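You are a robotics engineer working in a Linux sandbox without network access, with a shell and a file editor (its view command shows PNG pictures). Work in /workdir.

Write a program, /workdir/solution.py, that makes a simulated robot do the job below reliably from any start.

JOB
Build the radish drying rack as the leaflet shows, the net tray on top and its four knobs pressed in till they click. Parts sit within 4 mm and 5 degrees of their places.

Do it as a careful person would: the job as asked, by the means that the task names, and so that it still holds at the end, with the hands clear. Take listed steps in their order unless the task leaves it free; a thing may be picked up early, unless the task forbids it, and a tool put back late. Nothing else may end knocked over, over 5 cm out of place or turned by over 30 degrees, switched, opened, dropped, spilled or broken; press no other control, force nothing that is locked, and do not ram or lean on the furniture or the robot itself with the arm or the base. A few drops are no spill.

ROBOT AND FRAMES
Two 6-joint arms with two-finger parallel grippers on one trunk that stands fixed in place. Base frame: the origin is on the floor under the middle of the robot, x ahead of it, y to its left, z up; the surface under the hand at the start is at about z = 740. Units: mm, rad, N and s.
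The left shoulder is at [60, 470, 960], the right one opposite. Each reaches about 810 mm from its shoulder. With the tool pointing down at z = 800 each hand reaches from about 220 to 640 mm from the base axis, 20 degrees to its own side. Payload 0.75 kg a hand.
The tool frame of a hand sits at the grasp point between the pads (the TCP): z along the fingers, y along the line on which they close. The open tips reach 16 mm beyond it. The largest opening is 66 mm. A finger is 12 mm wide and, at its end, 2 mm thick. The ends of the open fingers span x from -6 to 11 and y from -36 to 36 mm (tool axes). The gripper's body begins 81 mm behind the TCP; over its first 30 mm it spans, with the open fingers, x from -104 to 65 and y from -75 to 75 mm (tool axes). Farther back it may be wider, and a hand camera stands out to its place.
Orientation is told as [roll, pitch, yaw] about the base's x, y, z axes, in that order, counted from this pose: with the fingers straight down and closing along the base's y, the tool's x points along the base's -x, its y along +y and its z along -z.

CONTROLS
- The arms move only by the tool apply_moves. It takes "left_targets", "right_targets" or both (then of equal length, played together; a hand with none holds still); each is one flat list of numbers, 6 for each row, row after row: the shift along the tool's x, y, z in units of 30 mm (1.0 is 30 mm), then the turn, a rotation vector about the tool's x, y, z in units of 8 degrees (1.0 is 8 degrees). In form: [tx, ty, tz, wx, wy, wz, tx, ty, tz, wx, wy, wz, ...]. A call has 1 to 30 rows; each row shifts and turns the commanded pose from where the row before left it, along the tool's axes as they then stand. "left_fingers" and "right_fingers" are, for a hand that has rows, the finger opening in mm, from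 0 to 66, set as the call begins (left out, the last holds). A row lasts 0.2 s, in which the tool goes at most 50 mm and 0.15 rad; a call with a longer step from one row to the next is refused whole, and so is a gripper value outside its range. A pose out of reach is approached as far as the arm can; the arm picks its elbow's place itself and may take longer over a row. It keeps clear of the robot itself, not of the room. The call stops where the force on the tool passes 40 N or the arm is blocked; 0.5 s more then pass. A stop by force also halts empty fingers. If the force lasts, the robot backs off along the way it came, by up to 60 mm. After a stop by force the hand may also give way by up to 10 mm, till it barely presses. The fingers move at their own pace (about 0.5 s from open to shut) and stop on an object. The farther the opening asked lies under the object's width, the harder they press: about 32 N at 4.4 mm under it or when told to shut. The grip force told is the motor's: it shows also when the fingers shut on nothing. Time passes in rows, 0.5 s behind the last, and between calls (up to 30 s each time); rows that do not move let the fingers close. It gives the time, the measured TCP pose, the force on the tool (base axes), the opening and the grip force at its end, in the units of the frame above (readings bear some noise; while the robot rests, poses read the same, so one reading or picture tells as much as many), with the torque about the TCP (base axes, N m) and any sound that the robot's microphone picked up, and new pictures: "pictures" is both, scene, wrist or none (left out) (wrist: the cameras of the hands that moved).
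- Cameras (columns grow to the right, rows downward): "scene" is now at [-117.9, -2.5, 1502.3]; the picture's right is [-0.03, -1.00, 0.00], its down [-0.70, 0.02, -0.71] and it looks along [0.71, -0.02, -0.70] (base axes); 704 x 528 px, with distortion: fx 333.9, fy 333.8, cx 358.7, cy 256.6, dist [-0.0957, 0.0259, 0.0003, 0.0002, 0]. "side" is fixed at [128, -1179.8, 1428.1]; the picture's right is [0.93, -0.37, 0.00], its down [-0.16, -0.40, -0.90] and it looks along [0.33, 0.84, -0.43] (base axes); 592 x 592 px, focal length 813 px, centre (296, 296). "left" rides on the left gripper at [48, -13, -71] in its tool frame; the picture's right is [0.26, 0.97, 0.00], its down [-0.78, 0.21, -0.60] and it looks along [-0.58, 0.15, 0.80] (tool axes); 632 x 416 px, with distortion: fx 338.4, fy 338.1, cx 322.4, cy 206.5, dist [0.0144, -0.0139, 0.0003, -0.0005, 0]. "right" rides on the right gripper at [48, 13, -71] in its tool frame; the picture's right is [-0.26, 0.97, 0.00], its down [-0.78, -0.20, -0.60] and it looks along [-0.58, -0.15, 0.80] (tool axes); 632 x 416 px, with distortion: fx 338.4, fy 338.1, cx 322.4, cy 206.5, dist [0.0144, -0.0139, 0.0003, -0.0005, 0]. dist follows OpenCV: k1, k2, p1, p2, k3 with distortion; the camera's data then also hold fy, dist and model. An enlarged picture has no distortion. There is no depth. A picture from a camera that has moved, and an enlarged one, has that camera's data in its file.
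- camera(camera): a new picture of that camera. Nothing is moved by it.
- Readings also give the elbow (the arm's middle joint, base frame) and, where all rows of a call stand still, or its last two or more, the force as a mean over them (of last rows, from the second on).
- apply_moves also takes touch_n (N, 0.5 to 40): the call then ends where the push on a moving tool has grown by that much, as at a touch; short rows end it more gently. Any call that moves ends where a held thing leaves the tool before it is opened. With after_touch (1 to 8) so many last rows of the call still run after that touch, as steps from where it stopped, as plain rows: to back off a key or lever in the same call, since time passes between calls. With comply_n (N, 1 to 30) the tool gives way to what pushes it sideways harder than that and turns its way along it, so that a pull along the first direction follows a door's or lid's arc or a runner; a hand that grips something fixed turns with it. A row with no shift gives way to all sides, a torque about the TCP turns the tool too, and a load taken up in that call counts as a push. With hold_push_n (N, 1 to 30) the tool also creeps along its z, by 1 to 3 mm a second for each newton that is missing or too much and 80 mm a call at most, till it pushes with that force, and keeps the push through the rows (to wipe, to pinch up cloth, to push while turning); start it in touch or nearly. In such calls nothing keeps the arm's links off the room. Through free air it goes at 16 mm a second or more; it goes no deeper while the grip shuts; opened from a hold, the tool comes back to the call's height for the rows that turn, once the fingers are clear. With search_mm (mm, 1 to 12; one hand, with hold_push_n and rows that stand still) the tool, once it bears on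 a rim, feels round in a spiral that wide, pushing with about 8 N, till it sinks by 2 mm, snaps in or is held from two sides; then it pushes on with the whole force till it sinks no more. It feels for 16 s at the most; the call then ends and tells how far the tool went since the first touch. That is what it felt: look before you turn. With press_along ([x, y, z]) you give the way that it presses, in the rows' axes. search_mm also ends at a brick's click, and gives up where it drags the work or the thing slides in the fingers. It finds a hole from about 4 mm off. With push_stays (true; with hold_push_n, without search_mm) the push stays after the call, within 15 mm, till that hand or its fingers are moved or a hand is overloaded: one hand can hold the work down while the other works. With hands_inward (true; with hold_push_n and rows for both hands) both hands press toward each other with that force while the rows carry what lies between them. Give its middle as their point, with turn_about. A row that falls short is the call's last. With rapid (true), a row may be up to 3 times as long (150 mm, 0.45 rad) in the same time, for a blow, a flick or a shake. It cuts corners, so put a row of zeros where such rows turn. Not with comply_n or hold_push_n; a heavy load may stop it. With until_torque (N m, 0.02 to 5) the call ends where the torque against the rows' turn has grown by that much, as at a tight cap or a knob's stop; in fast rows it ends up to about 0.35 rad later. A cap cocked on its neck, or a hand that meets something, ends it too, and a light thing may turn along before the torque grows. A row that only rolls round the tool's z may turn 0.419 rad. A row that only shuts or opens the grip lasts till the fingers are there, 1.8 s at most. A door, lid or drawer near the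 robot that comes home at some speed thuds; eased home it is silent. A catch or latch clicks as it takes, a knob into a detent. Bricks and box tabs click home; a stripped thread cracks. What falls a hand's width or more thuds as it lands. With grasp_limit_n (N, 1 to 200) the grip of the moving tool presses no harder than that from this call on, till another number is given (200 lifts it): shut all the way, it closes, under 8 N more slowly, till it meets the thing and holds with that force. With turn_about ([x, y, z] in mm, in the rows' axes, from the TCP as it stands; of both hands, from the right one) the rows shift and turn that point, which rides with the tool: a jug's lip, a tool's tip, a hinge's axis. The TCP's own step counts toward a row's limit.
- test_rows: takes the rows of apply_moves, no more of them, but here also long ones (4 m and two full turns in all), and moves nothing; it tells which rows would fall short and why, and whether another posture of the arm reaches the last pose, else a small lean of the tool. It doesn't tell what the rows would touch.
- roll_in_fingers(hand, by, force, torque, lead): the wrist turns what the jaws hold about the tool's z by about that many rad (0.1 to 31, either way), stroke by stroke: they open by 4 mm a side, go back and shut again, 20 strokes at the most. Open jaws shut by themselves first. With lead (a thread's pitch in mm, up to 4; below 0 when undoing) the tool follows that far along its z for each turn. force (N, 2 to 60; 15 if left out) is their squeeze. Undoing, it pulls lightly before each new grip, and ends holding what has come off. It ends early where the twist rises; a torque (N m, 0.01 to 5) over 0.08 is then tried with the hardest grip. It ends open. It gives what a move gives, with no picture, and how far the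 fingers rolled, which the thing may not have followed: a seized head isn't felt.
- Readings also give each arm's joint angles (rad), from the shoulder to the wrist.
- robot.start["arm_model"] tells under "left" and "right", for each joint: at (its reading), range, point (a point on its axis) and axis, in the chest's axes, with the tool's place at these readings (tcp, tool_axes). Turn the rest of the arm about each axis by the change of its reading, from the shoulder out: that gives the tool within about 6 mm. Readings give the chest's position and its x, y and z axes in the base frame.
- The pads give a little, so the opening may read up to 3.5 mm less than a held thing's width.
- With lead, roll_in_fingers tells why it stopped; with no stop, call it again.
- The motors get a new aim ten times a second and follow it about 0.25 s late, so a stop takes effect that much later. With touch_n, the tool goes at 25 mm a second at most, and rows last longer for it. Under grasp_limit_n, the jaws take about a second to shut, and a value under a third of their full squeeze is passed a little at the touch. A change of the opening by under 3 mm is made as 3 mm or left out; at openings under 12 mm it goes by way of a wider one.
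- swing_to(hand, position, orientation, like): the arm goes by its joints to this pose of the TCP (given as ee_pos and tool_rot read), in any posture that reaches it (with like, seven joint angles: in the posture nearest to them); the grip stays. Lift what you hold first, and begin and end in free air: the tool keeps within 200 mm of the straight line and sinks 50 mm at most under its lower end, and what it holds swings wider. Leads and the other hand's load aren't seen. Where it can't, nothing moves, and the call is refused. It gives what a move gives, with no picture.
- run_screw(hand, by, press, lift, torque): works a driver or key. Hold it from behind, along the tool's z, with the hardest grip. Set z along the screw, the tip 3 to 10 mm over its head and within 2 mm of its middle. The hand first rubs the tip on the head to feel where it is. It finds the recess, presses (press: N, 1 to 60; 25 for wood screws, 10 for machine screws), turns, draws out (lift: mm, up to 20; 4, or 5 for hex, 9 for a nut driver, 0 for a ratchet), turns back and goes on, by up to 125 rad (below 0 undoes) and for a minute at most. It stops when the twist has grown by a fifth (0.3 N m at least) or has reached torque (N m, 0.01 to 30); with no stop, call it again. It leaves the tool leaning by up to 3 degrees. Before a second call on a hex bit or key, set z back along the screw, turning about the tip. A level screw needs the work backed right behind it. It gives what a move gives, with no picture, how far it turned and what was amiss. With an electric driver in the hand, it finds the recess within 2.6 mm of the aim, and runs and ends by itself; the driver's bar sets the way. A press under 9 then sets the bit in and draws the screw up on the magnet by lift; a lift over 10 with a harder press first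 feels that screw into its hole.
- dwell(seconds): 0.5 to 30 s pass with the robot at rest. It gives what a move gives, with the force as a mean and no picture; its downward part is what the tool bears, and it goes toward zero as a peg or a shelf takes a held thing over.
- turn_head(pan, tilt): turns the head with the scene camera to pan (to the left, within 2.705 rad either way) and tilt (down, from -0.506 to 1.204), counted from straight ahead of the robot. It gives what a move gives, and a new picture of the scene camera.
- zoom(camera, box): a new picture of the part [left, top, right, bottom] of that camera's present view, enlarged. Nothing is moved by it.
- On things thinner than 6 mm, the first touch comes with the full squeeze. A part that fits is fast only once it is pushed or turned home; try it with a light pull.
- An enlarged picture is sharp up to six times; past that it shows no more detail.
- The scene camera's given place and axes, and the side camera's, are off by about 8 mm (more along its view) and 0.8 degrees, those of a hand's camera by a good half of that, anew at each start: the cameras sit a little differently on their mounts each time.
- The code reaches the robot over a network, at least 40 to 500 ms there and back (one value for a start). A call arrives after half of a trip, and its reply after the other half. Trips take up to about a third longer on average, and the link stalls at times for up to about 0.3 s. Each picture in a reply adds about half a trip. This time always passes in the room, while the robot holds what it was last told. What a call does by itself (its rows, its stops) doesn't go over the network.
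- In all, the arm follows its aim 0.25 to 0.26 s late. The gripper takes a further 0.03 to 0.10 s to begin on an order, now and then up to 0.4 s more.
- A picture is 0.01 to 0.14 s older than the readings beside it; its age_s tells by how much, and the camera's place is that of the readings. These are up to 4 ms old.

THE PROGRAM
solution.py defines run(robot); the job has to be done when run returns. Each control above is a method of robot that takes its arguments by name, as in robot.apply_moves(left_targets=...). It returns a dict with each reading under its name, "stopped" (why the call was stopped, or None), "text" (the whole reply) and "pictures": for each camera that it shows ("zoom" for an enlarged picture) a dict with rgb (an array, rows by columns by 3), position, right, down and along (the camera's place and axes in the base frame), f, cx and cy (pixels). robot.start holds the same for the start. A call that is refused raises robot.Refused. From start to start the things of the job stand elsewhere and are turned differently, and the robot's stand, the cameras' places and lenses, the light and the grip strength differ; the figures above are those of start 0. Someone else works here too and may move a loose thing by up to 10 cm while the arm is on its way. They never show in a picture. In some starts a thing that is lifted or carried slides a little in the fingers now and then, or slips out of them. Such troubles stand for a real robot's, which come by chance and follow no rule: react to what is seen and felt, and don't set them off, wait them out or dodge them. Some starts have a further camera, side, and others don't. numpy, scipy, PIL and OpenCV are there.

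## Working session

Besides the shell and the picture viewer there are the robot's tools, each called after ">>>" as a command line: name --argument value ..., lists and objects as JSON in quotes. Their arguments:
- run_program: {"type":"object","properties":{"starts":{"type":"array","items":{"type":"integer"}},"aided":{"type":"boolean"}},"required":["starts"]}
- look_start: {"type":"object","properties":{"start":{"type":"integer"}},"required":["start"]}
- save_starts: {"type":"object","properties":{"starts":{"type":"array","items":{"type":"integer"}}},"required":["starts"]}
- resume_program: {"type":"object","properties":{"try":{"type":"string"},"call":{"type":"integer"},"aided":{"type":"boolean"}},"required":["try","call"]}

Start 0 reads:
t: 0.0
left_ee_pos: [422.7, 296.9, 1050.7]
left_tool_rot: [0.005, 0.012, -0.002]
left_ft_force: [0.1, 0.4, 0.0]
left_torque: [0.01, 0.01, -0.01]
left_gripper_width: 66.1
left_gripper_force: 0.1
left_joint angles: [0.445, 0.152, 0.0, 1.408, 0.002, 1.595, 0.443]
left_elbow: [153.9, 424.9, 1247.0]
right_ee_pos: [284.4, -49.8, 1071.9]
right_tool_rot: [-0.014, 0.007, 0.005]
right_ft_force: [0.2, 0.9, 0.0]
right_torque: [0.01, 0.02, 0.02]
right_gripper_width: 66.1
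right_gripper_force: 0.2
right_joint angles: [1.08, 0.466, 0.0, 0.867, 0.0, 1.824, 1.075]
right_elbow: [149.0, -304.0, 1201.0]
chest position: [-0.2, -0.0, 960.0]
chest axes: [[1.0, 0.0, 0.0], [0.0, 1.0, 0.0], [0.0, 0.0, 1.0]]
head pan, tilt: [-0.028, 0.778]
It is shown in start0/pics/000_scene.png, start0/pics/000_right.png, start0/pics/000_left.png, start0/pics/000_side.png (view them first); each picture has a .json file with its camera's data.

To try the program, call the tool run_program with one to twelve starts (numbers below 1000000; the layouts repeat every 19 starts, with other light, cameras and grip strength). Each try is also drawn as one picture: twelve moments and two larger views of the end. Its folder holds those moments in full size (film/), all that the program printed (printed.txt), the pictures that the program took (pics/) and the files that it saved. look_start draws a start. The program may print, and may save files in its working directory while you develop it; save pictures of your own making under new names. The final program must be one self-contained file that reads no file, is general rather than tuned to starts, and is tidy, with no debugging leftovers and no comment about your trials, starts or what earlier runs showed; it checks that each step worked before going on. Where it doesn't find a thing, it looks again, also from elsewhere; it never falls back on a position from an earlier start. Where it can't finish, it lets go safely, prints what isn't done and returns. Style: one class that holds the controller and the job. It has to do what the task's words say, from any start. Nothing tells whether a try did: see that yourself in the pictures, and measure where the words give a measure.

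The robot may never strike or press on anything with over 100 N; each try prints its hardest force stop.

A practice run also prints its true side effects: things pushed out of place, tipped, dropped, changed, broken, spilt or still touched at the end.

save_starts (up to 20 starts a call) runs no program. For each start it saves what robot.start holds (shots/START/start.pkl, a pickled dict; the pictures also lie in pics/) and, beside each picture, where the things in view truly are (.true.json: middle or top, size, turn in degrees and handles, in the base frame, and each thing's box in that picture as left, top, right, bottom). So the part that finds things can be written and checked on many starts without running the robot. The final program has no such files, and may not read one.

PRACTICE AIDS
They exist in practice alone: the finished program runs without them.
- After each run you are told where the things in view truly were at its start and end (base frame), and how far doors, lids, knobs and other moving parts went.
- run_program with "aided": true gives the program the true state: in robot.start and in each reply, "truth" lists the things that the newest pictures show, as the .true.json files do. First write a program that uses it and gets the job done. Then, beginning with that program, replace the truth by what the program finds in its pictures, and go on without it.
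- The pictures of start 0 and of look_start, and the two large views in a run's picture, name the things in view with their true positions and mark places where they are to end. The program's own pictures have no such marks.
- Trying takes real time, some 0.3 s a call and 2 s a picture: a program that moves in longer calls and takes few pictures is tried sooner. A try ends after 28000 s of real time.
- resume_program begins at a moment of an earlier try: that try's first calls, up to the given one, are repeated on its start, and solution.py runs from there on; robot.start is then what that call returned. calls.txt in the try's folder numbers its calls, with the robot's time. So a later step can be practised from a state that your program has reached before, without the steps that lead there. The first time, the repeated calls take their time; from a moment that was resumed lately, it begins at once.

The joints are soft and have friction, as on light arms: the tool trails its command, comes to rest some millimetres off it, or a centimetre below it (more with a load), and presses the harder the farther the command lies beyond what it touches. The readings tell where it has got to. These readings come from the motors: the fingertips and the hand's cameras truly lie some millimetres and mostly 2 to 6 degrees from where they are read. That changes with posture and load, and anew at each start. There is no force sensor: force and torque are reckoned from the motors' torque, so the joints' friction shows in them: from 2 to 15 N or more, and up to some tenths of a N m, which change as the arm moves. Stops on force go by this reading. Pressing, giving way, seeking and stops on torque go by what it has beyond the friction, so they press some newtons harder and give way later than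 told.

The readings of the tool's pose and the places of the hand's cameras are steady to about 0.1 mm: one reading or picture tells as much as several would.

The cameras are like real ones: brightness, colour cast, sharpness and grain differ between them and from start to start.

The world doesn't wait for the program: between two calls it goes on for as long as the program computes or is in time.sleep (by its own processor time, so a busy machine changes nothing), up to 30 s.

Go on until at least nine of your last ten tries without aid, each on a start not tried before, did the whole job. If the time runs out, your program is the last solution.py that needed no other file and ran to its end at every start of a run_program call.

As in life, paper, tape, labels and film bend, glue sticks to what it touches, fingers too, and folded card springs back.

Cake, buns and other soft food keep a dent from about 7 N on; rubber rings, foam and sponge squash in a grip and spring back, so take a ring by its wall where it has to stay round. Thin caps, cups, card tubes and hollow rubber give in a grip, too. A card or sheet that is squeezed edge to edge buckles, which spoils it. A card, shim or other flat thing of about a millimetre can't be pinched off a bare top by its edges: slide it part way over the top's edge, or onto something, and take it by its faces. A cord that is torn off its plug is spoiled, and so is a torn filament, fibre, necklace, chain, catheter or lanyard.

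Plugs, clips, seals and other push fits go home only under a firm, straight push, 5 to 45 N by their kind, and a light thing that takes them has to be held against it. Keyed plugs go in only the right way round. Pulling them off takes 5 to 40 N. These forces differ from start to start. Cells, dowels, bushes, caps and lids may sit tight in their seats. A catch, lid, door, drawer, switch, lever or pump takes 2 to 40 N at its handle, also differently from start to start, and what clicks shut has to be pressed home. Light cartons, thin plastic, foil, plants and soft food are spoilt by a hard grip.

```bash
cd /workdir; ls -laR . | head -60; for f in start0/pics/*.json; do echo $f; cat $f; echo; done; nproc; python3 -c "import cv2, scipy, numpy; print(cv2.__version__, scipy.__version__, numpy.__version__)"
```

```text
.:
total 16
drwxr-xr-x  4 agent agent 4096 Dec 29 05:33 .
drwxr-xr-x 22 root  root  4096 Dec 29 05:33 ..
drwxr-xr-x  2 agent agent 4096 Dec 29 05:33 pics
drwxr-xr-x  3 agent agent 4096 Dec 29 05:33 start0

./pics:
total 8
drwxr-xr-x 2 agent agent 4096 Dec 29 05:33 .
drwxr-xr-x 4 agent agent 4096 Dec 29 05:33 ..

./start0:
total 12
drwxr-xr-x 3 agent agent 4096 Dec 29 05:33 .
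drwxr-xr-x 4 agent agent 4096 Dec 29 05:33 ..
drwxr-xr-x 2 agent agent 4096 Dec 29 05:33 pics

./start0/pics:
total 1744
drwxr-xr-x 2 agent agent   4096 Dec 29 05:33 .
drwxr-xr-x 3 agent agent   4096 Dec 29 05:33 ..
-rw-r--r-- 1 agent agent    274 Jan  1  1970 000_left.json
-rw-r--r-- 1 agent agent 356965 Jan  1  1970 000_left.png
-rw-r--r-- 1 agent agent    275 Jan  1  1970 000_right.json
-rw-r--r-- 1 agent agent 343716 Jan  1  1970 000_right.png
-rw-r--r-- 1 agent agent    271 Jan  1  1970 000_scene.json
-rw-r--r-- 1 agent agent 467606 Jan  1  1970 000_scene.png
-rw-r--r-- 1 agent agent    197 Jan  1  1970 000_side.json
-rw-r--r-- 1 agent agent 582500 Jan  1  1970 000_side.png
start0/pics/000_left.json
{"position": [374.2, 284.0, 1121.0], "right": [-0.2548, 0.9669, 0.0081], "down": [0.7839, 0.2016, 0.5874], "along": [0.5663, 0.156, -0.8093], "f": 338.4, "cx": 322.4, "cy": 206.5, "fy": 338.1, "dist": [0.0144, -0.0139, 0.0003, -0.0005, 0], "model": "radial", "age_s": 0.099}
start0/pics/000_right.json
{"position": [236.9, -36.1, 1142.5], "right": [0.2507, 0.9679, -0.0169], "down": [0.7817, -0.1921, 0.5932], "along": [0.571, -0.162, -0.8048], "f": 338.4, "cx": 322.4, "cy": 206.5, "fy": 338.1, "dist": [0.0144, -0.0139, 0.0003, -0.0005, 0], "model": "radial", "age_s": 0.111}
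start0/pics/000_scene.json
{"position": [-117.9, -2.5, 1502.3], "right": [-0.028, -0.9996, 0.0], "down": [-0.7016, 0.0197, -0.7123], "along": [0.712, -0.02, -0.7019], "f": 333.9, "cx": 358.7, "cy": 256.6, "fy": 333.8, "dist": [-0.0957, 0.0259, 0.0003, 0.0002, 0], "model": "radial", "age_s": 0.114}
start0/pics/000_side.json
{"position": [128.0, -1179.8, 1428.1], "right": [0.9289, -0.3703, 0.0], "down": [-0.1609, -0.4038, -0.9006], "along": [0.3335, 0.8366, -0.4347], "f": 813.3, "cx": 296.0, "cy": 296.0, "age_s": 0.08}
2
4.12.0 1.16.1 2.3.5
```

View /workdir/start0/pics/000_scene.png

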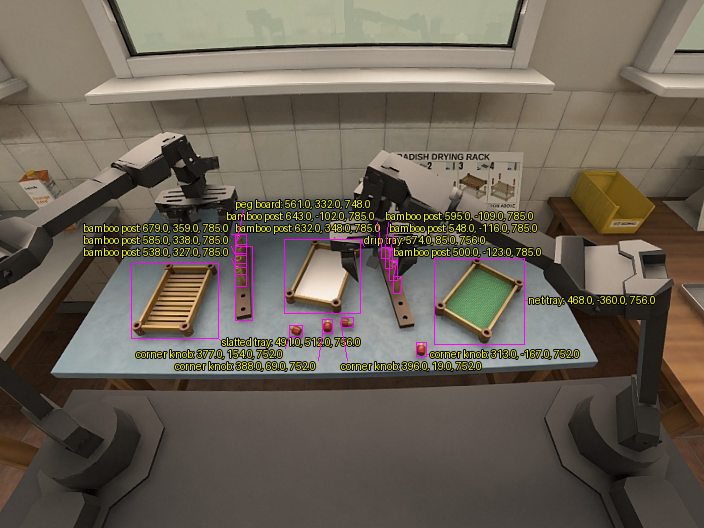

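View /workdir/start0/pics/000_side.png

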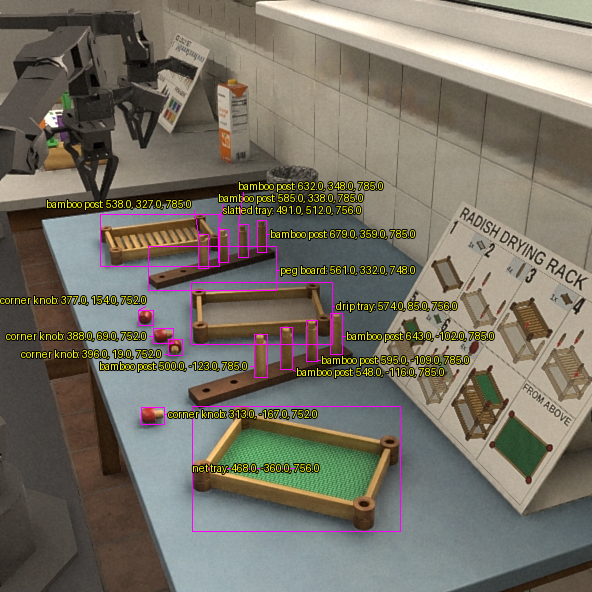

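View /workdir/start0/pics/000_left.png

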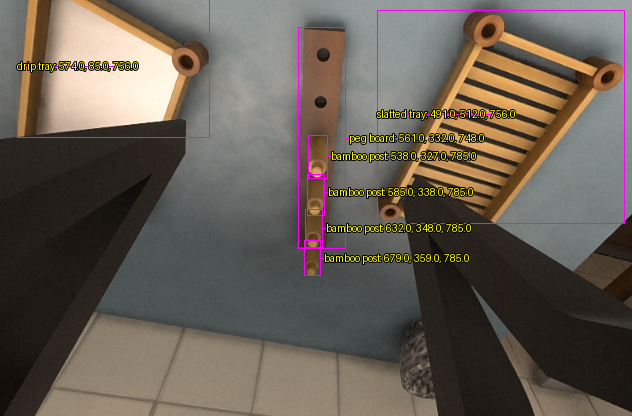

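View /workdir/start0/pics/000_right.png

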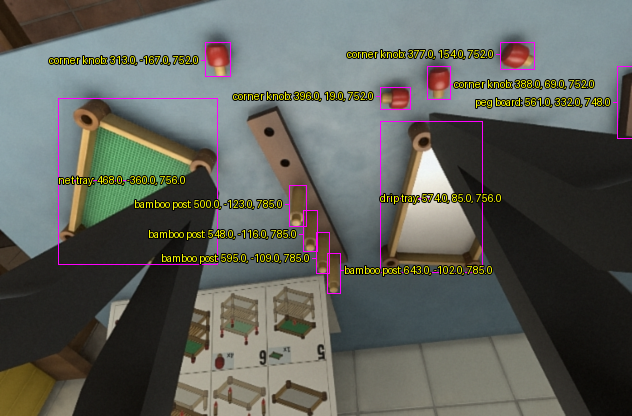

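>>> save_starts --starts '[0,1,2,3,4,5,6,7,8,9,10,11,12,13,14,15,16,17,18]'

```text
shots/0: start.pkl, pics/000_scene.true.json, pics/000_right.true.json, pics/000_left.true.json, pics/000_side.true.json
shots/1: start.pkl, pics/000_scene.true.json, pics/000_right.true.json, pics/000_left.true.json, pics/000_side.true.json
shots/2: start.pkl, pics/000_scene.true.json, pics/000_right.true.json, pics/000_left.true.json, pics/000_side.true.json
shots/3: start.pkl, pics/000_scene.true.json, pics/000_right.true.json, pics/000_left.true.json, pics/000_side.true.json
shots/4: start.pkl, pics/000_scene.true.json, pics/000_right.true.json, pics/000_left.true.json, pics/000_side.true.json
shots/5: start.pkl, pics/000_scene.true.json, pics/000_right.true.json, pics/000_left.true.json, pics/000_side.true.json
shots/6: start.pkl, pics/000_scene.true.json, pics/000_right.true.json, pics/000_left.true.json, pics/000_side.true.json
shots/7: start.pkl, pics/000_scene.true.json, pics/000_right.true.json, pics/000_left.true.json, pics/000_side.true.json
shots/8: start.pkl, pics/000_scene.true.json, pics/000_right.true.json, pics/000_left.true.json, pics/000_side.true.json
shots/9: start.pkl, pics/000_scene.true.json, pics/000_right.true.json, pics/000_left.true.json, pics/000_side.true.json
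shots/10: start.pkl, pics/000_scene.true.json, pics/000_right.true.json, pics/000_left.true.json, pics/000_side.true.json
shots/11: start.pkl, pics/000_scene.true.json, pics/000_right.true.json, pics/000_left.true.json, pics/000_side.true.json
shots/12: start.pkl, pics/000_scene.true.json, pics/000_right.true.json, pics/000_left.true.json, pics/000_side.true.json
shots/13: start.pkl, pics/000_scene.true.json, pics/000_right.true.json, pics/000_left.true.json, pics/000_side.true.json
shots/14: start.pkl, pics/000_scene.true.json, pics/000_right.true.json, pics/000_left.true.json, pics/000_side.true.json
shots/15: start.pkl, pics/000_scene.true.json, pics/000_right.true.json, pics/000_left.true.json, pics/000_side.true.json
shots/16: start.pkl, pics/000_scene.true.json, pics/000_right.true.json, pics/000_left.true.json, pics/000_side.true.json
shots/17: start.pkl, pics/000_scene.true.json, pics/000_right.true.json, pics/000_left.true.json, pics/000_side.true.json
shots/18: start.pkl, pics/000_scene.true.json, pics/000_right.true.json, pics/000_left.true.json, pics/000_side.true.json
```

```bash
cd /workdir; ls shots/0/pics; cat shots/0/pics/000_scene.true.json; echo; python3 -c "
import pickle
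s=pickle.load(open('shots/0/start.pkl','rb'))
for k,v in s.items():
    if k=='pictures':
        for c,p in v.items(): print(c,{a:(b if a!='rgb' else b.shape) for a,b in p.items()})
    else: print(k,':',v)
"
```

```text
000_left.json
000_left.png
000_left.true.json
000_right.json
000_right.png
000_right.true.json
000_scene.json
000_scene.png
000_scene.true.json
000_side.json
000_side.png
000_side.true.json
{"time_s": 0.0, "things": [{"name": "drip tray", "centre": [574.0, 85.0, 756.0], "size": [247.0, 163.0, 32.0], "yaw": -15.0, "tilt": 0, "foot_top_z": [740.0, 772.0], "box": [284, 239, 360, 313]}, {"name": "slatted tray", "centre": [491.0, 512.0, 756.0], "size": [247.0, 163.0, 32.0], "yaw": 179.0, "tilt": 0, "foot_top_z": [740.0, 772.0], "box": [131, 263, 218, 338]}, {"name": "net tray", "centre": [468.0, -360.0, 756.0], "size": [247.0, 163.0, 32.0], "yaw": 138.0, "tilt": 0, "foot_top_z": [740.0, 772.0], "box": [434, 258, 524, 344]}, {"name": "bamboo post", "centre": [538.0, 327.0, 785.0], "size": [19.0, 19.0, 82.0], "yaw": -77.0, "tilt": 0, "foot_top_z": [744.0, 826.0], "box": [235, 267, 246, 286]}, {"name": "bamboo post", "centre": [500.0, -123.0, 785.0], "size": [19.0, 19.0, 82.0], "yaw": -81.0, "tilt": 0, "foot_top_z": [744.0, 826.0], "box": [393, 276, 401, 293]}, {"name": "bamboo post", "centre": [585.0, 338.0, 785.0], "size": [19.0, 19.0, 82.0], "yaw": -77.0, "tilt": 0, "foot_top_z": [744.0, 826.0], "box": [235, 255, 246, 274]}, {"name": "bamboo post", "centre": [548.0, -116.0, 785.0], "size": [19.0, 19.0, 82.0], "yaw": -81.0, "tilt": 0, "foot_top_z": [744.0, 826.0], "box": [389, 260, 397, 280]}, {"name": "bamboo post", "centre": [632.0, 348.0, 785.0], "size": [19.0, 19.0, 82.0], "yaw": -77.0, "tilt": 0, "foot_top_z": [744.0, 826.0], "box": [235, 244, 246, 263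]}, {"name": "bamboo post", "centre": [595.0, -109.0, 785.0], "size": [19.0, 19.0, 82.0], "yaw": -81.0, "tilt": 0, "foot_top_z": [744.0, 826.0], "box": [385, 248, 392, 268]}, {"name": "bamboo post", "centre": [679.0, 359.0, 785.0], "size": [19.0, 19.0, 82.0], "yaw": -77.0, "tilt": 0, "foot_top_z": [744.0, 826.0], "box": [235, 234, 246, 253]}, {"name": "bamboo post", "centre": [643.0, -102.0, 785.0], "size": [19.0, 19.0, 82.0], "yaw": -81.0, "tilt": 0, "foot_top_z": [744.0, 826.0], "box": [381, 247, 389, 258]}, {"name": "corner knob", "centre": [377.0, 154.0, 752.0], "size": [24.0, 24.0, 33.0], "yaw": 60.0, "tilt": 90, "foot_top_z": [740.0, 764.0], "box": [289, 325, 302, 336]}, {"name": "corner knob", "centre": [396.0, 19.0, 752.0], "size": [24.0, 24.0, 33.0], "yaw": -104.0, "tilt": 90, "foot_top_z": [740.0, 764.0], "box": [341, 317, 353, 327]}, {"name": "corner knob", "centre": [388.0, 69.0, 752.0], "size": [24.0, 24.0, 33.0], "yaw": -1.0, "tilt": 90, "foot_top_z": [740.0, 764.0], "box": [322, 319, 332, 333]}, {"name": "corner knob", "centre": [313.0, -167.0, 752.0], "size": [24.0, 24.0, 33.0], "yaw": -12.0, "tilt": 90, "foot_top_z": [740.0, 764.0], "box": [416, 342, 426, 356]}, {"name": "peg board", "centre": [561.0, 332.0, 748.0], "size": [40.0, 284.0, 16.0], "yaw": -77.0, "tilt": 0, "foot_top_z": [740.0, 756.0], "box": [235, 246, 252, 320]}]}
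stopped : None
text : t: 0.0
left_ee_pos: [422.7, 296.9, 1050.7]
left_tool_rot: [0.005, 0.012, -0.002]
left_ft_force: [0.1, 0.4, 0.0]
left_torque: [0.01, 0.01, -0.01]
left_gripper_width: 66.1
left_gripper_force: 0.1
left_joint angles: [0.445, 0.152, 0.0, 1.408, 0.002, 1.595, 0.443]
left_elbow: [153.9, 424.9, 1247.0]
right_ee_pos: [284.4, -49.8, 1071.9]
right_tool_rot: [-0.014, 0.007, 0.005]
right_ft_force: [0.2, 0.9, 0.0]
right_torque: [0.01, 0.02, 0.02]
right_gripper_width: 66.1
right_gripper_force: 0.2
right_joint angles: [1.08, 0.466, 0.0, 0.867, 0.0, 1.824, 1.075]
right_elbow: [149.0, -304.0, 1201.0]
chest position: [-0.2, -0.0, 960.0]
chest axes: [[1.0, 0.0, 0.0], [0.0, 1.0, 0.0], [0.0, 0.0, 1.0]]
head pan, tilt: [-0.028, 0.778]
t : 0.0
left_ee_pos : [422.7, 296.9, 1050.7]
left_tool_rot : [0.005, 0.012, -0.002]
left_ft_force : [0.1, 0.4, 0.0]
left_torque : [0.01, 0.01, -0.01]
left_gripper_width : 66.1
left_gripper_force : 0.1
left_joint angles : [0.445, 0.152, 0.0, 1.408, 0.002, 1.595, 0.443]
left_elbow : [153.9, 424.9, 1247.0]
right_ee_pos : [284.4, -49.8, 1071.9]
right_tool_rot : [-0.014, 0.007, 0.005]
right_ft_force : [0.2, 0.9, 0.0]
right_torque : [0.01, 0.02, 0.02]
right_gripper_width : 66.1
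right_gripper_force : 0.2
right_joint angles : [1.08, 0.466, 0.0, 0.867, 0.0, 1.824, 1.075]
right_elbow : [149.0, -304.0, 1201.0]
chest position : [-0.2, -0.0, 960.0]
chest axes : [[1.0, 0.0, 0.0], [0.0, 1.0, 0.0], [0.0, 0.0, 1.0]]
head pan, tilt : [-0.028, 0.778]
scene {'position': array([-117.9,   -2.5, 1502.3]), 'right': array([-0.028 , -0.9996,  0.    ]), 'down': array([-0.7016,  0.0197, -0.7123]), 'along': array([ 0.712 , -0.02  , -0.7019]), 'f': 333.9, 'cx': 358.7, 'cy': 256.6, 'fy': 333.8, 'dist': array([-0.0957,  0.0259,  0.0003,  0.0002,  0.    ]), 'model': 'radial', 'age_s': 0.114, 'rgb': (528, 704, 3)}
right {'position': array([ 236.9,  -36.1, 1142.5]), 'right': array([ 0.2507,  0.9679, -0.0169]), 'down': array([ 0.7817, -0.1921,  0.5932]), 'along': array([ 0.571 , -0.162 , -0.8048]), 'f': 338.4, 'cx': 322.4, 'cy': 206.5, 'fy': 338.1, 'dist': array([ 0.0144, -0.0139,  0.0003, -0.0005,  0.    ]), 'model': 'radial', 'age_s': 0.111, 'rgb': (416, 632, 3)}
left {'position': array([ 374.2,  284. , 1121. ]), 'right': array([-0.2548,  0.9669,  0.0081]), 'down': array([0.7839, 0.2016, 0.5874]), 'along': array([ 0.5663,  0.156 , -0.8093]), 'f': 338.4, 'cx': 322.4, 'cy': 206.5, 'fy': 338.1, 'dist': array([ 0.0144, -0.0139,  0.0003, -0.0005,  0.    ]), 'model': 'radial', 'age_s': 0.099, 'rgb': (416, 632, 3)}
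side {'position': array([  128. , -1179.8,  1428.1]), 'right': array([ 0.9289, -0.3703,  0.    ]), 'down': array([-0.1609, -0.4038, -0.9006]), 'along': array([ 0.3335,  0.8366, -0.4347]), 'f': 813.3, 'cx': 296.0, 'cy': 296.0, 'age_s': 0.08, 'rgb': (592, 592, 3)}
arm_model : {'left': {'at': [0.44541, 0.15237, 0.0, 1.409, 0.00087, 1.59453, 0.44314], 'range': [[-3.05433, 3.05433], [-1.81514, 1.22173], [0.0, 0.0], [0.03491, 3.10669], [-3.05433, 3.05433], [-1.8326, 2.19911], [-3.05433, 3.05433]], 'point': [[60.0, 470.0, -48.1], [60.0, 470.0, 0.0], [60.0, 470.0, 0.0], [154.2, 425.0, 287.5], [334.7, 338.9, 289.4], [424.9, 295.8, 290.3], [423.5, 296.3, 185.6]], 'axis': [[0.0, 0.0, -1.0], [0.4308, 0.9024, 0.0], [0.0, 0.0, 0.0], [0.4308, 0.9024, 0.0], [-0.9024, 0.4308, -0.0095], [0.4308, 0.9024, -0.0009], [0.0132, -0.0053, 0.9999]], 'slides': [False, False, False, False, False, False, False], 'tcp': [422.4, 296.8, 90.6], 'tool_axes': [[-0.9999, 0.0014, 0.0124], [0.0015, 1.0, 0.0053], [-0.0124, 0.0053, -0.9999]]}, 'right': {'at': [1.08036, 0.466, 0.0, 0.86795, 0.00052, 1.82474, 1.07425], 'range': [[-3.05433, 3.05433], [-1.81514, 1.22173], [0.0, 0.0], [0.03491, 3.10669], [-3.05433, 3.05433], [-1.8326, 2.19911], [-3.05433, 3.05433]], 'point': [[60.0, -470.0, -48.0], [60.0, -470.0, 0.0], [60.0, -470.0, 0.0], [148.6, -304.2, 241.2], [240.1, -132.6, 288.2], [285.9, -46.9, 311.6], [285.0, -48.5, 206.9]], 'axis': [[0.0, 0.0, 1.0], [-0.8821, 0.471, 0.0], [0.0, 0.0, 0.0], [-0.8821, 0.471, 0.0], [0.4578, 0.8575, 0.2346], [-0.8822, 0.4709, 0.0005], [-0.0085, -0.0149, -0.9999]], 'slides': [False, False, False, False, False, False, False], 'tcp': [284.3, -49.9, 111.9], 'tool_axes': [[-1.0, -0.0053, 0.0078], [-0.0054, 0.9999, -0.0148], [-0.0077, -0.0148, -0.9999]]}}
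```

```bash
cd /workdir; python3 -c "
import json,pickle,glob
for s in range(19):
    st=pickle.load(open(f'shots/{s}/start.pkl','rb'))
    th={}
    for f in glob.glob(f'shots/{s}/pics/*.true.json'):
        for t in json.load(open(f))['things']:
            th[(t['name'],tuple(t['centre']))]=t
    print('START',s,list(st['pictures']),st['left_ee_pos'],st['right_ee_pos'],st['chest position'],st['head pan, tilt'], st['pictures']['scene']['position'])
    for k in sorted(th):
        t=th[k]
        print('   ',t['name'],t['centre'],t['size'],t['yaw'],t['tilt'],t['foot_top_z'], {a:b for a,b in t.items() if a not in('name','centre','size','yaw','tilt','foot_top_z','box')} or '')
" > all.txt; head -120 all.txt; grep START all.txt
```

```text
START 0 ['scene', 'right', 'left', 'side'] [422.7, 296.9, 1050.7] [284.4, -49.8, 1071.9] [-0.2, -0.0, 960.0] [-0.028, 0.778] [-117.9   -2.5 1502.3]
    bamboo post [500.0, -123.0, 785.0] [19.0, 19.0, 82.0] -81.0 0 [744.0, 826.0] 
    bamboo post [538.0, 327.0, 785.0] [19.0, 19.0, 82.0] -77.0 0 [744.0, 826.0] 
    bamboo post [548.0, -116.0, 785.0] [19.0, 19.0, 82.0] -81.0 0 [744.0, 826.0] 
    bamboo post [585.0, 338.0, 785.0] [19.0, 19.0, 82.0] -77.0 0 [744.0, 826.0] 
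    bamboo post [595.0, -109.0, 785.0] [19.0, 19.0, 82.0] -81.0 0 [744.0, 826.0] 
    bamboo post [632.0, 348.0, 785.0] [19.0, 19.0, 82.0] -77.0 0 [744.0, 826.0] 
    bamboo post [643.0, -102.0, 785.0] [19.0, 19.0, 82.0] -81.0 0 [744.0, 826.0] 
    bamboo post [679.0, 359.0, 785.0] [19.0, 19.0, 82.0] -77.0 0 [744.0, 826.0] 
    corner knob [313.0, -167.0, 752.0] [24.0, 24.0, 33.0] -12.0 90 [740.0, 764.0] 
    corner knob [377.0, 154.0, 752.0] [24.0, 24.0, 33.0] 60.0 90 [740.0, 764.0] 
    corner knob [388.0, 69.0, 752.0] [24.0, 24.0, 33.0] -1.0 90 [740.0, 764.0] 
    corner knob [396.0, 19.0, 752.0] [24.0, 24.0, 33.0] -104.0 90 [740.0, 764.0] 
    drip tray [574.0, 85.0, 756.0] [247.0, 163.0, 32.0] -15.0 0 [740.0, 772.0] 
    net tray [468.0, -360.0, 756.0] [247.0, 163.0, 32.0] 138.0 0 [740.0, 772.0] 
    peg board [561.0, 332.0, 748.0] [40.0, 284.0, 16.0] -77.0 0 [740.0, 756.0] 
    slatted tray [491.0, 512.0, 756.0] [247.0, 163.0, 32.0] 179.0 0 [740.0, 772.0] 
START 1 ['scene', 'right', 'left', 'side'] [354.4, 679.8, 1000.5] [305.5, -177.7, 1079.7] [-0.1, -0.0, 960.1] [-0.094, 0.761] [-117.3   -8.5 1503.9]
    bamboo post [486.0, -267.0, 785.0] [19.0, 19.0, 82.0] -90.0 0 [744.0, 826.0] 
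    bamboo post [486.0, 127.0, 785.0] [19.0, 19.0, 82.0] -90.0 0 [744.0, 826.0] 
    bamboo post [534.0, -267.0, 785.0] [19.0, 19.0, 82.0] -90.0 0 [744.0, 826.0] 
    bamboo post [534.0, 127.0, 785.0] [19.0, 19.0, 82.0] -90.0 0 [744.0, 826.0] 
    bamboo post [582.0, -267.0, 785.0] [19.0, 19.0, 82.0] -90.0 0 [744.0, 826.0] 
    bamboo post [582.0, 127.0, 785.0] [19.0, 19.0, 82.0] -90.0 0 [744.0, 826.0] 
    bamboo post [630.0, -267.0, 785.0] [19.0, 19.0, 82.0] -90.0 0 [744.0, 826.0] 
    bamboo post [630.0, 127.0, 785.0] [19.0, 19.0, 82.0] -90.0 0 [744.0, 826.0] 
    corner knob [365.0, -60.0, 752.0] [24.0, 24.0, 33.0] -105.0 90 [740.0, 764.0] 
    corner knob [426.0, -148.0, 752.0] [24.0, 24.0, 33.0] 107.0 90 [740.0, 764.0] 
    corner knob [443.0, 60.0, 752.0] [24.0, 24.0, 33.0] -88.0 90 [740.0, 764.0] 
    corner knob [461.0, -310.0, 752.0] [24.0, 24.0, 33.0] 130.0 90 [740.0, 764.0] 
    drip tray [592.0, -52.0, 756.0] [247.0, 163.0, 32.0] 73.0 0 [740.0, 772.0] 
    net tray [525.0, -505.0, 756.0] [247.0, 163.0, 32.0] -72.0 0 [740.0, 772.0] 
    peg board [510.0, -267.0, 748.0] [40.0, 284.0, 16.0] -90.0 0 [740.0, 756.0] 
    slatted tray [666.0, 328.0, 756.0] [247.0, 163.0, 32.0] 61.0 0 [740.0, 772.0] 
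START 2 ['scene', 'right', 'left', 'side'] [331.6, 120.8, 1038.7] [316.9, -155.6, 1050.2] [0.0, -0.0, 960.0] [0.023, 0.806] [-119.5    2.1 1499.8]
    bamboo post [463.0, -217.0, 785.0] [19.0, 19.0, 82.0] -91.0 0 [744.0, 826.0] 
    bamboo post [511.0, -218.0, 785.0] [19.0, 19.0, 82.0] -91.0 0 [744.0, 826.0] 
    bamboo post [550.0, 143.0, 785.0] [19.0, 19.0, 82.0] -81.0 0 [744.0, 826.0] 
    bamboo post [559.0, -218.0, 785.0] [19.0, 19.0, 82.0] -91.0 0 [744.0, 826.0] 
    bamboo post [597.0, 151.0, 785.0] [19.0, 19.0, 82.0] -81.0 0 [744.0, 826.0] 
    bamboo post [607.0, -219.0, 785.0] [19.0, 19.0, 82.0] -91.0 0 [744.0, 826.0] 
    bamboo post [645.0, 158.0, 785.0] [19.0, 19.0, 82.0] -81.0 0 [744.0, 826.0] 
    bamboo post [692.0, 166.0, 785.0] [19.0, 19.0, 82.0] -81.0 0 [744.0, 826.0] 
    corner knob [316.0, -134.0, 752.0] [24.0, 24.0, 33.0] 140.0 90 [740.0, 764.0] 
    corner knob [336.0, 101.0, 752.0] [24.0, 24.0, 33.0] 123.0 90 [740.0, 764.0] 
    corner knob [392.0, 162.0, 752.0] [24.0, 24.0, 33.0] 158.0 90 [740.0, 764.0] 
    corner knob [407.0, 244.0, 752.0] [24.0, 24.0, 33.0] -27.0 90 [740.0, 764.0] 
    drip tray [487.0, -50.0, 756.0] [247.0, 163.0, 32.0] -85.0 0 [740.0, 772.0] 
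    net tray [515.0, -419.0, 756.0] [247.0, 163.0, 32.0] 132.0 0 [740.0, 772.0] 
    peg board [487.0, -218.0, 748.0] [40.0, 284.0, 16.0] -91.0 0 [740.0, 756.0] 
    slatted tray [485.0, 441.0, 756.0] [247.0, 163.0, 32.0] -134.0 0 [740.0, 772.0] 
START 3 ['scene', 'right', 'left', 'side'] [419.4, 237.6, 985.4] [281.5, -64.2, 1047.0] [-0.0, -0.1, 960.1] [-0.253, 1.023] [-135.6  -18.5 1482.3]
    bamboo post [377.0, 260.0, 785.0] [19.0, 19.0, 82.0] -101.0 0 [744.0, 826.0] 
    bamboo post [424.0, 251.0, 785.0] [19.0, 19.0, 82.0] -101.0 0 [744.0, 826.0] 
    bamboo post [468.0, -137.0, 785.0] [19.0, 19.0, 82.0] -93.0 0 [744.0, 826.0] 
    bamboo post [471.0, 241.0, 785.0] [19.0, 19.0, 82.0] -101.0 0 [744.0, 826.0] 
    bamboo post [516.0, -140.0, 785.0] [19.0, 19.0, 82.0] -93.0 0 [744.0, 826.0] 
    bamboo post [518.0, 232.0, 785.0] [19.0, 19.0, 82.0] -101.0 0 [744.0, 826.0] 
    bamboo post [564.0, -142.0, 785.0] [19.0, 19.0, 82.0] -93.0 0 [744.0, 826.0] 
    bamboo post [612.0, -145.0, 785.0] [19.0, 19.0, 82.0] -93.0 0 [744.0, 826.0] 
    corner knob [288.0, -74.0, 752.0] [24.0, 24.0, 33.0] -129.0 90 [740.0, 764.0] 
    corner knob [367.0, -79.0, 752.0] [24.0, 24.0, 33.0] -89.0 90 [740.0, 764.0] 
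    corner knob [514.0, -57.0, 752.0] [24.0, 24.0, 33.0] -160.0 90 [740.0, 764.0] 
    corner knob [690.0, 209.0, 752.0] [24.0, 24.0, 33.0] -28.0 90 [740.0, 764.0] 
    drip tray [469.0, 99.0, 756.0] [247.0, 163.0, 32.0] 6.0 0 [740.0, 772.0] 
    net tray [492.0, -373.0, 756.0] [247.0, 163.0, 32.0] 33.0 0 [740.0, 772.0] 
    peg board [400.0, 255.0, 748.0] [40.0, 284.0, 16.0] -101.0 0 [740.0, 756.0] 
    slatted tray [549.0, 465.0, 756.0] [247.0, 163.0, 32.0] -86.0 0 [740.0, 772.0] 
START 4 ['scene', 'right', 'left', 'side'] [335.0, 111.8, 1013.4] [329.7, -713.4, 1056.4] [-0.1, 0.1, 960.0] [-0.164, 0.908] [-126.5  -13.2 1491.2]
    bamboo post [498.0, 272.0, 785.0] [19.0, 19.0, 82.0] -92.0 0 [744.0, 826.0] 
    bamboo post [528.0, -178.0, 785.0] [19.0, 19.0, 82.0] -95.0 0 [744.0, 826.0] 
    bamboo post [546.0, 270.0, 785.0] [19.0, 19.0, 82.0] -92.0 0 [744.0, 826.0] 
    bamboo post [576.0, -182.0, 785.0] [19.0, 19.0, 82.0] -95.0 0 [744.0, 826.0] 
    bamboo post [594.0, 268.0, 785.0] [19.0, 19.0, 82.0] -92.0 0 [744.0, 826.0] 
    bamboo post [624.0, -186.0, 785.0] [19.0, 19.0, 82.0] -95.0 0 [744.0, 826.0] 
    bamboo post [642.0, 267.0, 785.0] [19.0, 19.0, 82.0] -92.0 0 [744.0, 826.0] 
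    bamboo post [672.0, -190.0, 785.0] [19.0, 19.0, 82.0] -95.0 0 [744.0, 826.0] 
    corner knob [334.0, -58.0, 752.0] [24.0, 24.0, 33.0] -57.0 90 [740.0, 764.0] 
    corner knob [383.0, -283.0, 752.0] [24.0, 24.0, 33.0] 149.0 90 [740.0, 764.0] 
    corner knob [414.0, 180.0, 752.0] [24.0, 24.0, 33.0] -51.0 90 [740.0, 764.0] 
    corner knob [658.0, 146.0, 752.0] [24.0, 24.0, 33.0] -154.0 90 [740.0, 764.0] 
    drip tray [512.0, -11.0, 756.0] [247.0, 163.0, 32.0] 163.0 0 [740.0, 772.0] 
    net tray [522.0, -398.0, 756.0] [247.0, 163.0, 32.0] 90.0 0 [740.0, 772.0] 
    peg board [522.0, 271.0, 748.0] [40.0, 284.0, 16.0] -92.0 0 [740.0, 756.0] 
    slatted tray [552.0, 510.0, 756.0] [247.0, 163.0, 32.0] 90.0 0 [740.0, 772.0] 
START 5 ['scene', 'right', 'left', 'side'] [311.1, 168.4, 1059.8] [340.6, -90.3, 1032.2] [-0.2, 0.1, 959.9] [-0.068, 1.012] [-132.7   -5.  1483.1]
    bamboo post [416.0, 250.0, 785.0] [19.0, 19.0, 82.0] -98.0 0 [744.0, 826.0] 
    bamboo post [438.0, -171.0, 785.0] [19.0, 19.0, 82.0] -91.0 0 [744.0, 826.0] 
    bamboo post [464.0, 244.0, 785.0] [19.0, 19.0, 82.0] -98.0 0 [744.0, 826.0] 
    bamboo post [486.0, -172.0, 785.0] [19.0, 19.0, 82.0] -91.0 0 [744.0, 826.0] 
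    bamboo post [511.0, 237.0, 785.0] [19.0, 19.0, 82.0] -98.0 0 [744.0, 826.0] 
    bamboo post [534.0, -173.0, 785.0] [19.0, 19.0, 82.0] -91.0 0 [744.0, 826.0] 
    bamboo post [559.0, 230.0, 785.0] [19.0, 19.0, 82.0] -98.0 0 [744.0, 826.0] 
    bamboo post [582.0, -174.0, 785.0] [19.0, 19.0, 82.0] -91.0 0 [744.0, 826.0] 
    corner knob [290.0, -85.0, 752.0] [24.0, 24.0, 33.0] -62.0 90 [740.0, 764.0] 
    corner knob [334.0, 133.0, 752.0] [24.0, 24.0, 33.0] 135.0 90 [740.0, 764.0] 
    corner knob [370.0, 65.0, 752.0] [24.0, 24.0, 33.0] 165.0 90 [740.0, 764.0] 
    corner knob [375.0, -34.0, 752.0] [24.0, 24.0, 33.0] 54.0 90 [740.0, 764.0] 
    drip tray [561.0, 42.0, 756.0] [247.0, 163.0, 32.0] -137.0 0 [740.0, 772.0] 
    net tray [470.0, -414.0, 756.0] [247.0, 163.0, 32.0] 139.0 0 [740.0, 772.0] 
    peg board [462.0, -171.0, 748.0] [40.0, 284.0, 16.0] -91.0 0 [740.0, 756.0] 
    slatted tray [538.0, 455.0, 756.0] [247.0, 163.0, 32.0] -13.0 0 [740.0, 772.0] 
START 6 ['scene', 'right', 'left', 'side'] [370.8, 190.7, 1028.6] [311.3, -166.5, 1085.5] [-0.2, -0.1, 960.0] [0.037, 0.976] [-130.1    2.8 1485.8]
    bamboo post [496.0, 159.0, 785.0] [19.0, 19.0, 82.0] -79.0 0 [744.0, 826.0] 
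    bamboo post [506.0, -231.0, 785.0] [19.0, 19.0, 82.0] -93.0 0 [744.0, 826.0] 
    bamboo post [543.0, 168.0, 785.0] [19.0, 19.0, 82.0] -79.0 0 [744.0, 826.0] 
    bamboo post [554.0, -233.0, 785.0] [19.0, 19.0, 82.0] -93.0 0 [744.0, 826.0] 
    bamboo post [590.0, 178.0, 785.0] [19.0, 19.0, 82.0] -79.0 0 [744.0, 826.0] 
    bamboo post [602.0, -235.0, 785.0] [19.0, 19.0, 82.0] -93.0 0 [744.0, 826.0] 
    bamboo post [638.0, 187.0, 785.0] [19.0, 19.0, 82.0] -79.0 0 [744.0, 826.0] 
    bamboo post [650.0, -238.0, 785.0] [19.0, 19.0, 82.0] -93.0 0 [744.0, 826.0] 
    corner knob [339.0, 174.0, 752.0] [24.0, 24.0, 33.0] 123.0 90 [740.0, 764.0] 
    corner knob [359.0, -383.0, 752.0] [24.0, 24.0, 33.0] 83.0 90 [740.0, 764.0] 
    corner knob [376.0, -68.0, 752.0] [24.0, 24.0, 33.0] -49.0 90 [740.0, 764.0] 
    corner knob [465.0, -133.0, 752.0] [24.0, 24.0, 33.0] 38.0 90 [740.0, 764.0] 
    drip tray [564.0, 6.0, 756.0] [247.0, 163.0, 32.0] 1.0 0 [740.0, 772.0] 
    net tray [536.0, -404.0, 756.0] [247.0, 163.0, 32.0] 177.0 0 [740.0, 772.0] 
    peg board [520.0, 164.0, 748.0] [40.0, 284.0, 16.0] -79.0 0 [740.0, 756.0] 
    slatted tray [486.0, 343.0, 756.0] [247.0, 163.0, 32.0] 165.0 0 [740.0, 772.0] 
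START 7 ['scene', 'right', 'left', 'side'] [365.3, 201.6, 999.5] [275.5, -86.7, 1081.2] [0.1, -0.0, 960.0] [0.175, 0.763] [-118.4   15.7 1503.7]
START 0 ['scene', 'right', 'left', 'side'] [422.7, 296.9, 1050.7] [284.4, -49.8, 1071.9] [-0.2, -0.0, 960.0] [-0.028, 0.778] [-117.9   -2.5 1502.3]
START 1 ['scene', 'right', 'left', 'side'] [354.4, 679.8, 1000.5] [305.5, -177.7, 1079.7] [-0.1, -0.0, 960.1] [-0.094, 0.761] [-117.3   -8.5 1503.9]
START 2 ['scene', 'right', 'left', 'side'] [331.6, 120.8, 1038.7] [316.9, -155.6, 1050.2] [0.0, -0.0, 960.0] [0.023, 0.806] [-119.5    2.1 1499.8]
START 3 ['scene', 'right', 'left', 'side'] [419.4, 237.6, 985.4] [281.5, -64.2, 1047.0] [-0.0, -0.1, 960.1] [-0.253, 1.023] [-135.6  -18.5 1482.3]
START 4 ['scene', 'right', 'left', 'side'] [335.0, 111.8, 1013.4] [329.7, -713.4, 1056.4] [-0.1, 0.1, 960.0] [-0.164, 0.908] [-126.5  -13.2 1491.2]
START 5 ['scene', 'right', 'left', 'side'] [311.1, 168.4, 1059.8] [340.6, -90.3, 1032.2] [-0.2, 0.1, 959.9] [-0.068, 1.012] [-132.7   -5.  1483.1]
START 6 ['scene', 'right', 'left', 'side'] [370.8, 190.7, 1028.6] [311.3, -166.5, 1085.5] [-0.2, -0.1, 960.0] [0.037, 0.976] [-130.1    2.8 1485.8]
START 7 ['scene', 'right', 'left', 'side'] [365.3, 201.6, 999.5] [275.5, -86.7, 1081.2] [0.1, -0.0, 960.0] [0.175, 0.763] [-118.4   15.7 1503.7]
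START 8 ['scene', 'right', 'left', 'side'] [363.4, 206.1, 999.5] [281.8, -61.4, 1077.7] [0.3, -0.2, 960.1] [-0.065, 0.894] [-124.8   -5.3 1492.3]
START 9 ['scene', 'right', 'left', 'side'] [441.9, 328.1, 1003.2] [342.9, -78.6, 1013.8] [0.0, 0.1, 960.0] [-0.11, 0.82] [-120.8   -9.5 1498.5]
START 10 ['scene', 'right', 'left', 'side'] [384.2, 161.0, 983.3] [386.5, -155.9, 981.7] [-0.0, 0.0, 959.9] [0.021, 0.991] [-131.1    1.5 1484.6]
START 11 ['scene', 'right', 'left', 'side'] [345.0, 71.5, 992.4] [381.1, -264.1, 1022.7] [-0.0, -0.0, 959.9] [-0.126, 0.829] [-121.3  -10.8 1497.8]
START 12 ['scene', 'right', 'left', 'side'] [361.2, 209.5, 1000.0] [331.7, -117.6, 1030.2] [-0.2, 0.0, 960.0] [0.045, 0.864] [-122.8    3.8 1494.9]
START 13 ['scene', 'right', 'left', 'side'] [389.7, 385.6, 1035.9] [352.5, 2.6, 954.6] [-0.0, -0.0, 960.0] [0.056, 0.895] [-124.8    4.6 1492.2]
START 14 ['scene', 'right', 'left', 'side'] [436.7, 290.3, 1025.8] [335.8, -106.0, 982.5] [0.0, -0.0, 959.9] [0.127, 0.808] [-120.1   11.1 1499.7]
START 15 ['scene', 'right', 'left', 'side'] [284.6, 44.3, 1039.9] [365.3, -201.1, 992.7] [0.0, -0.1, 959.9] [0.054, 0.813] [-119.9    4.7 1499.1]
START 16 ['scene', 'right', 'left', 'side'] [382.7, 407.3, 1017.6] [286.6, -27.1, 1044.2] [0.1, 0.1, 960.1] [-0.056, 0.894] [-124.7   -4.6 1492.3]
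START 17 ['scene', 'right', 'left', 'side'] [268.3, 108.6, 1071.8] [319.0, -151.9, 1044.4] [0.0, -0.1, 959.9] [0.234, 0.908] [-127.6   18.8 1491.3]
START 18 ['scene', 'right', 'left', 'side'] [360.6, 210.2, 999.0] [337.7, -100.2, 988.1] [0.0, -0.2, 959.9] [-0.065, 1.005] [-132.2   -4.8 1483.6]
```

```bash
cd /workdir; mkdir -p my; python3 -c "
import pickle,numpy as np,cv2
ims=[]
for s in range(19):
    st=pickle.load(open(f'shots/{s}/start.pkl','rb'))
    im=st['pictures']['scene']['rgb'][110:410,50:650].copy()
    cv2.putText(im,str(s),(5,25),0,1,(255,255,0),2)
    ims.append(im)
ims.append(ims[0]*0)
for k,r in enumerate([(0,9),(9,18)]):
    a=ims[r[0]:r[1]]
    m=np.vstack([np.hstack(a[i:i+3]) for i in (0,3,6)])
    cv2.imwrite(f'my/mont{k}.png',m[...,::-1])
"
```

```text
(no output)
```

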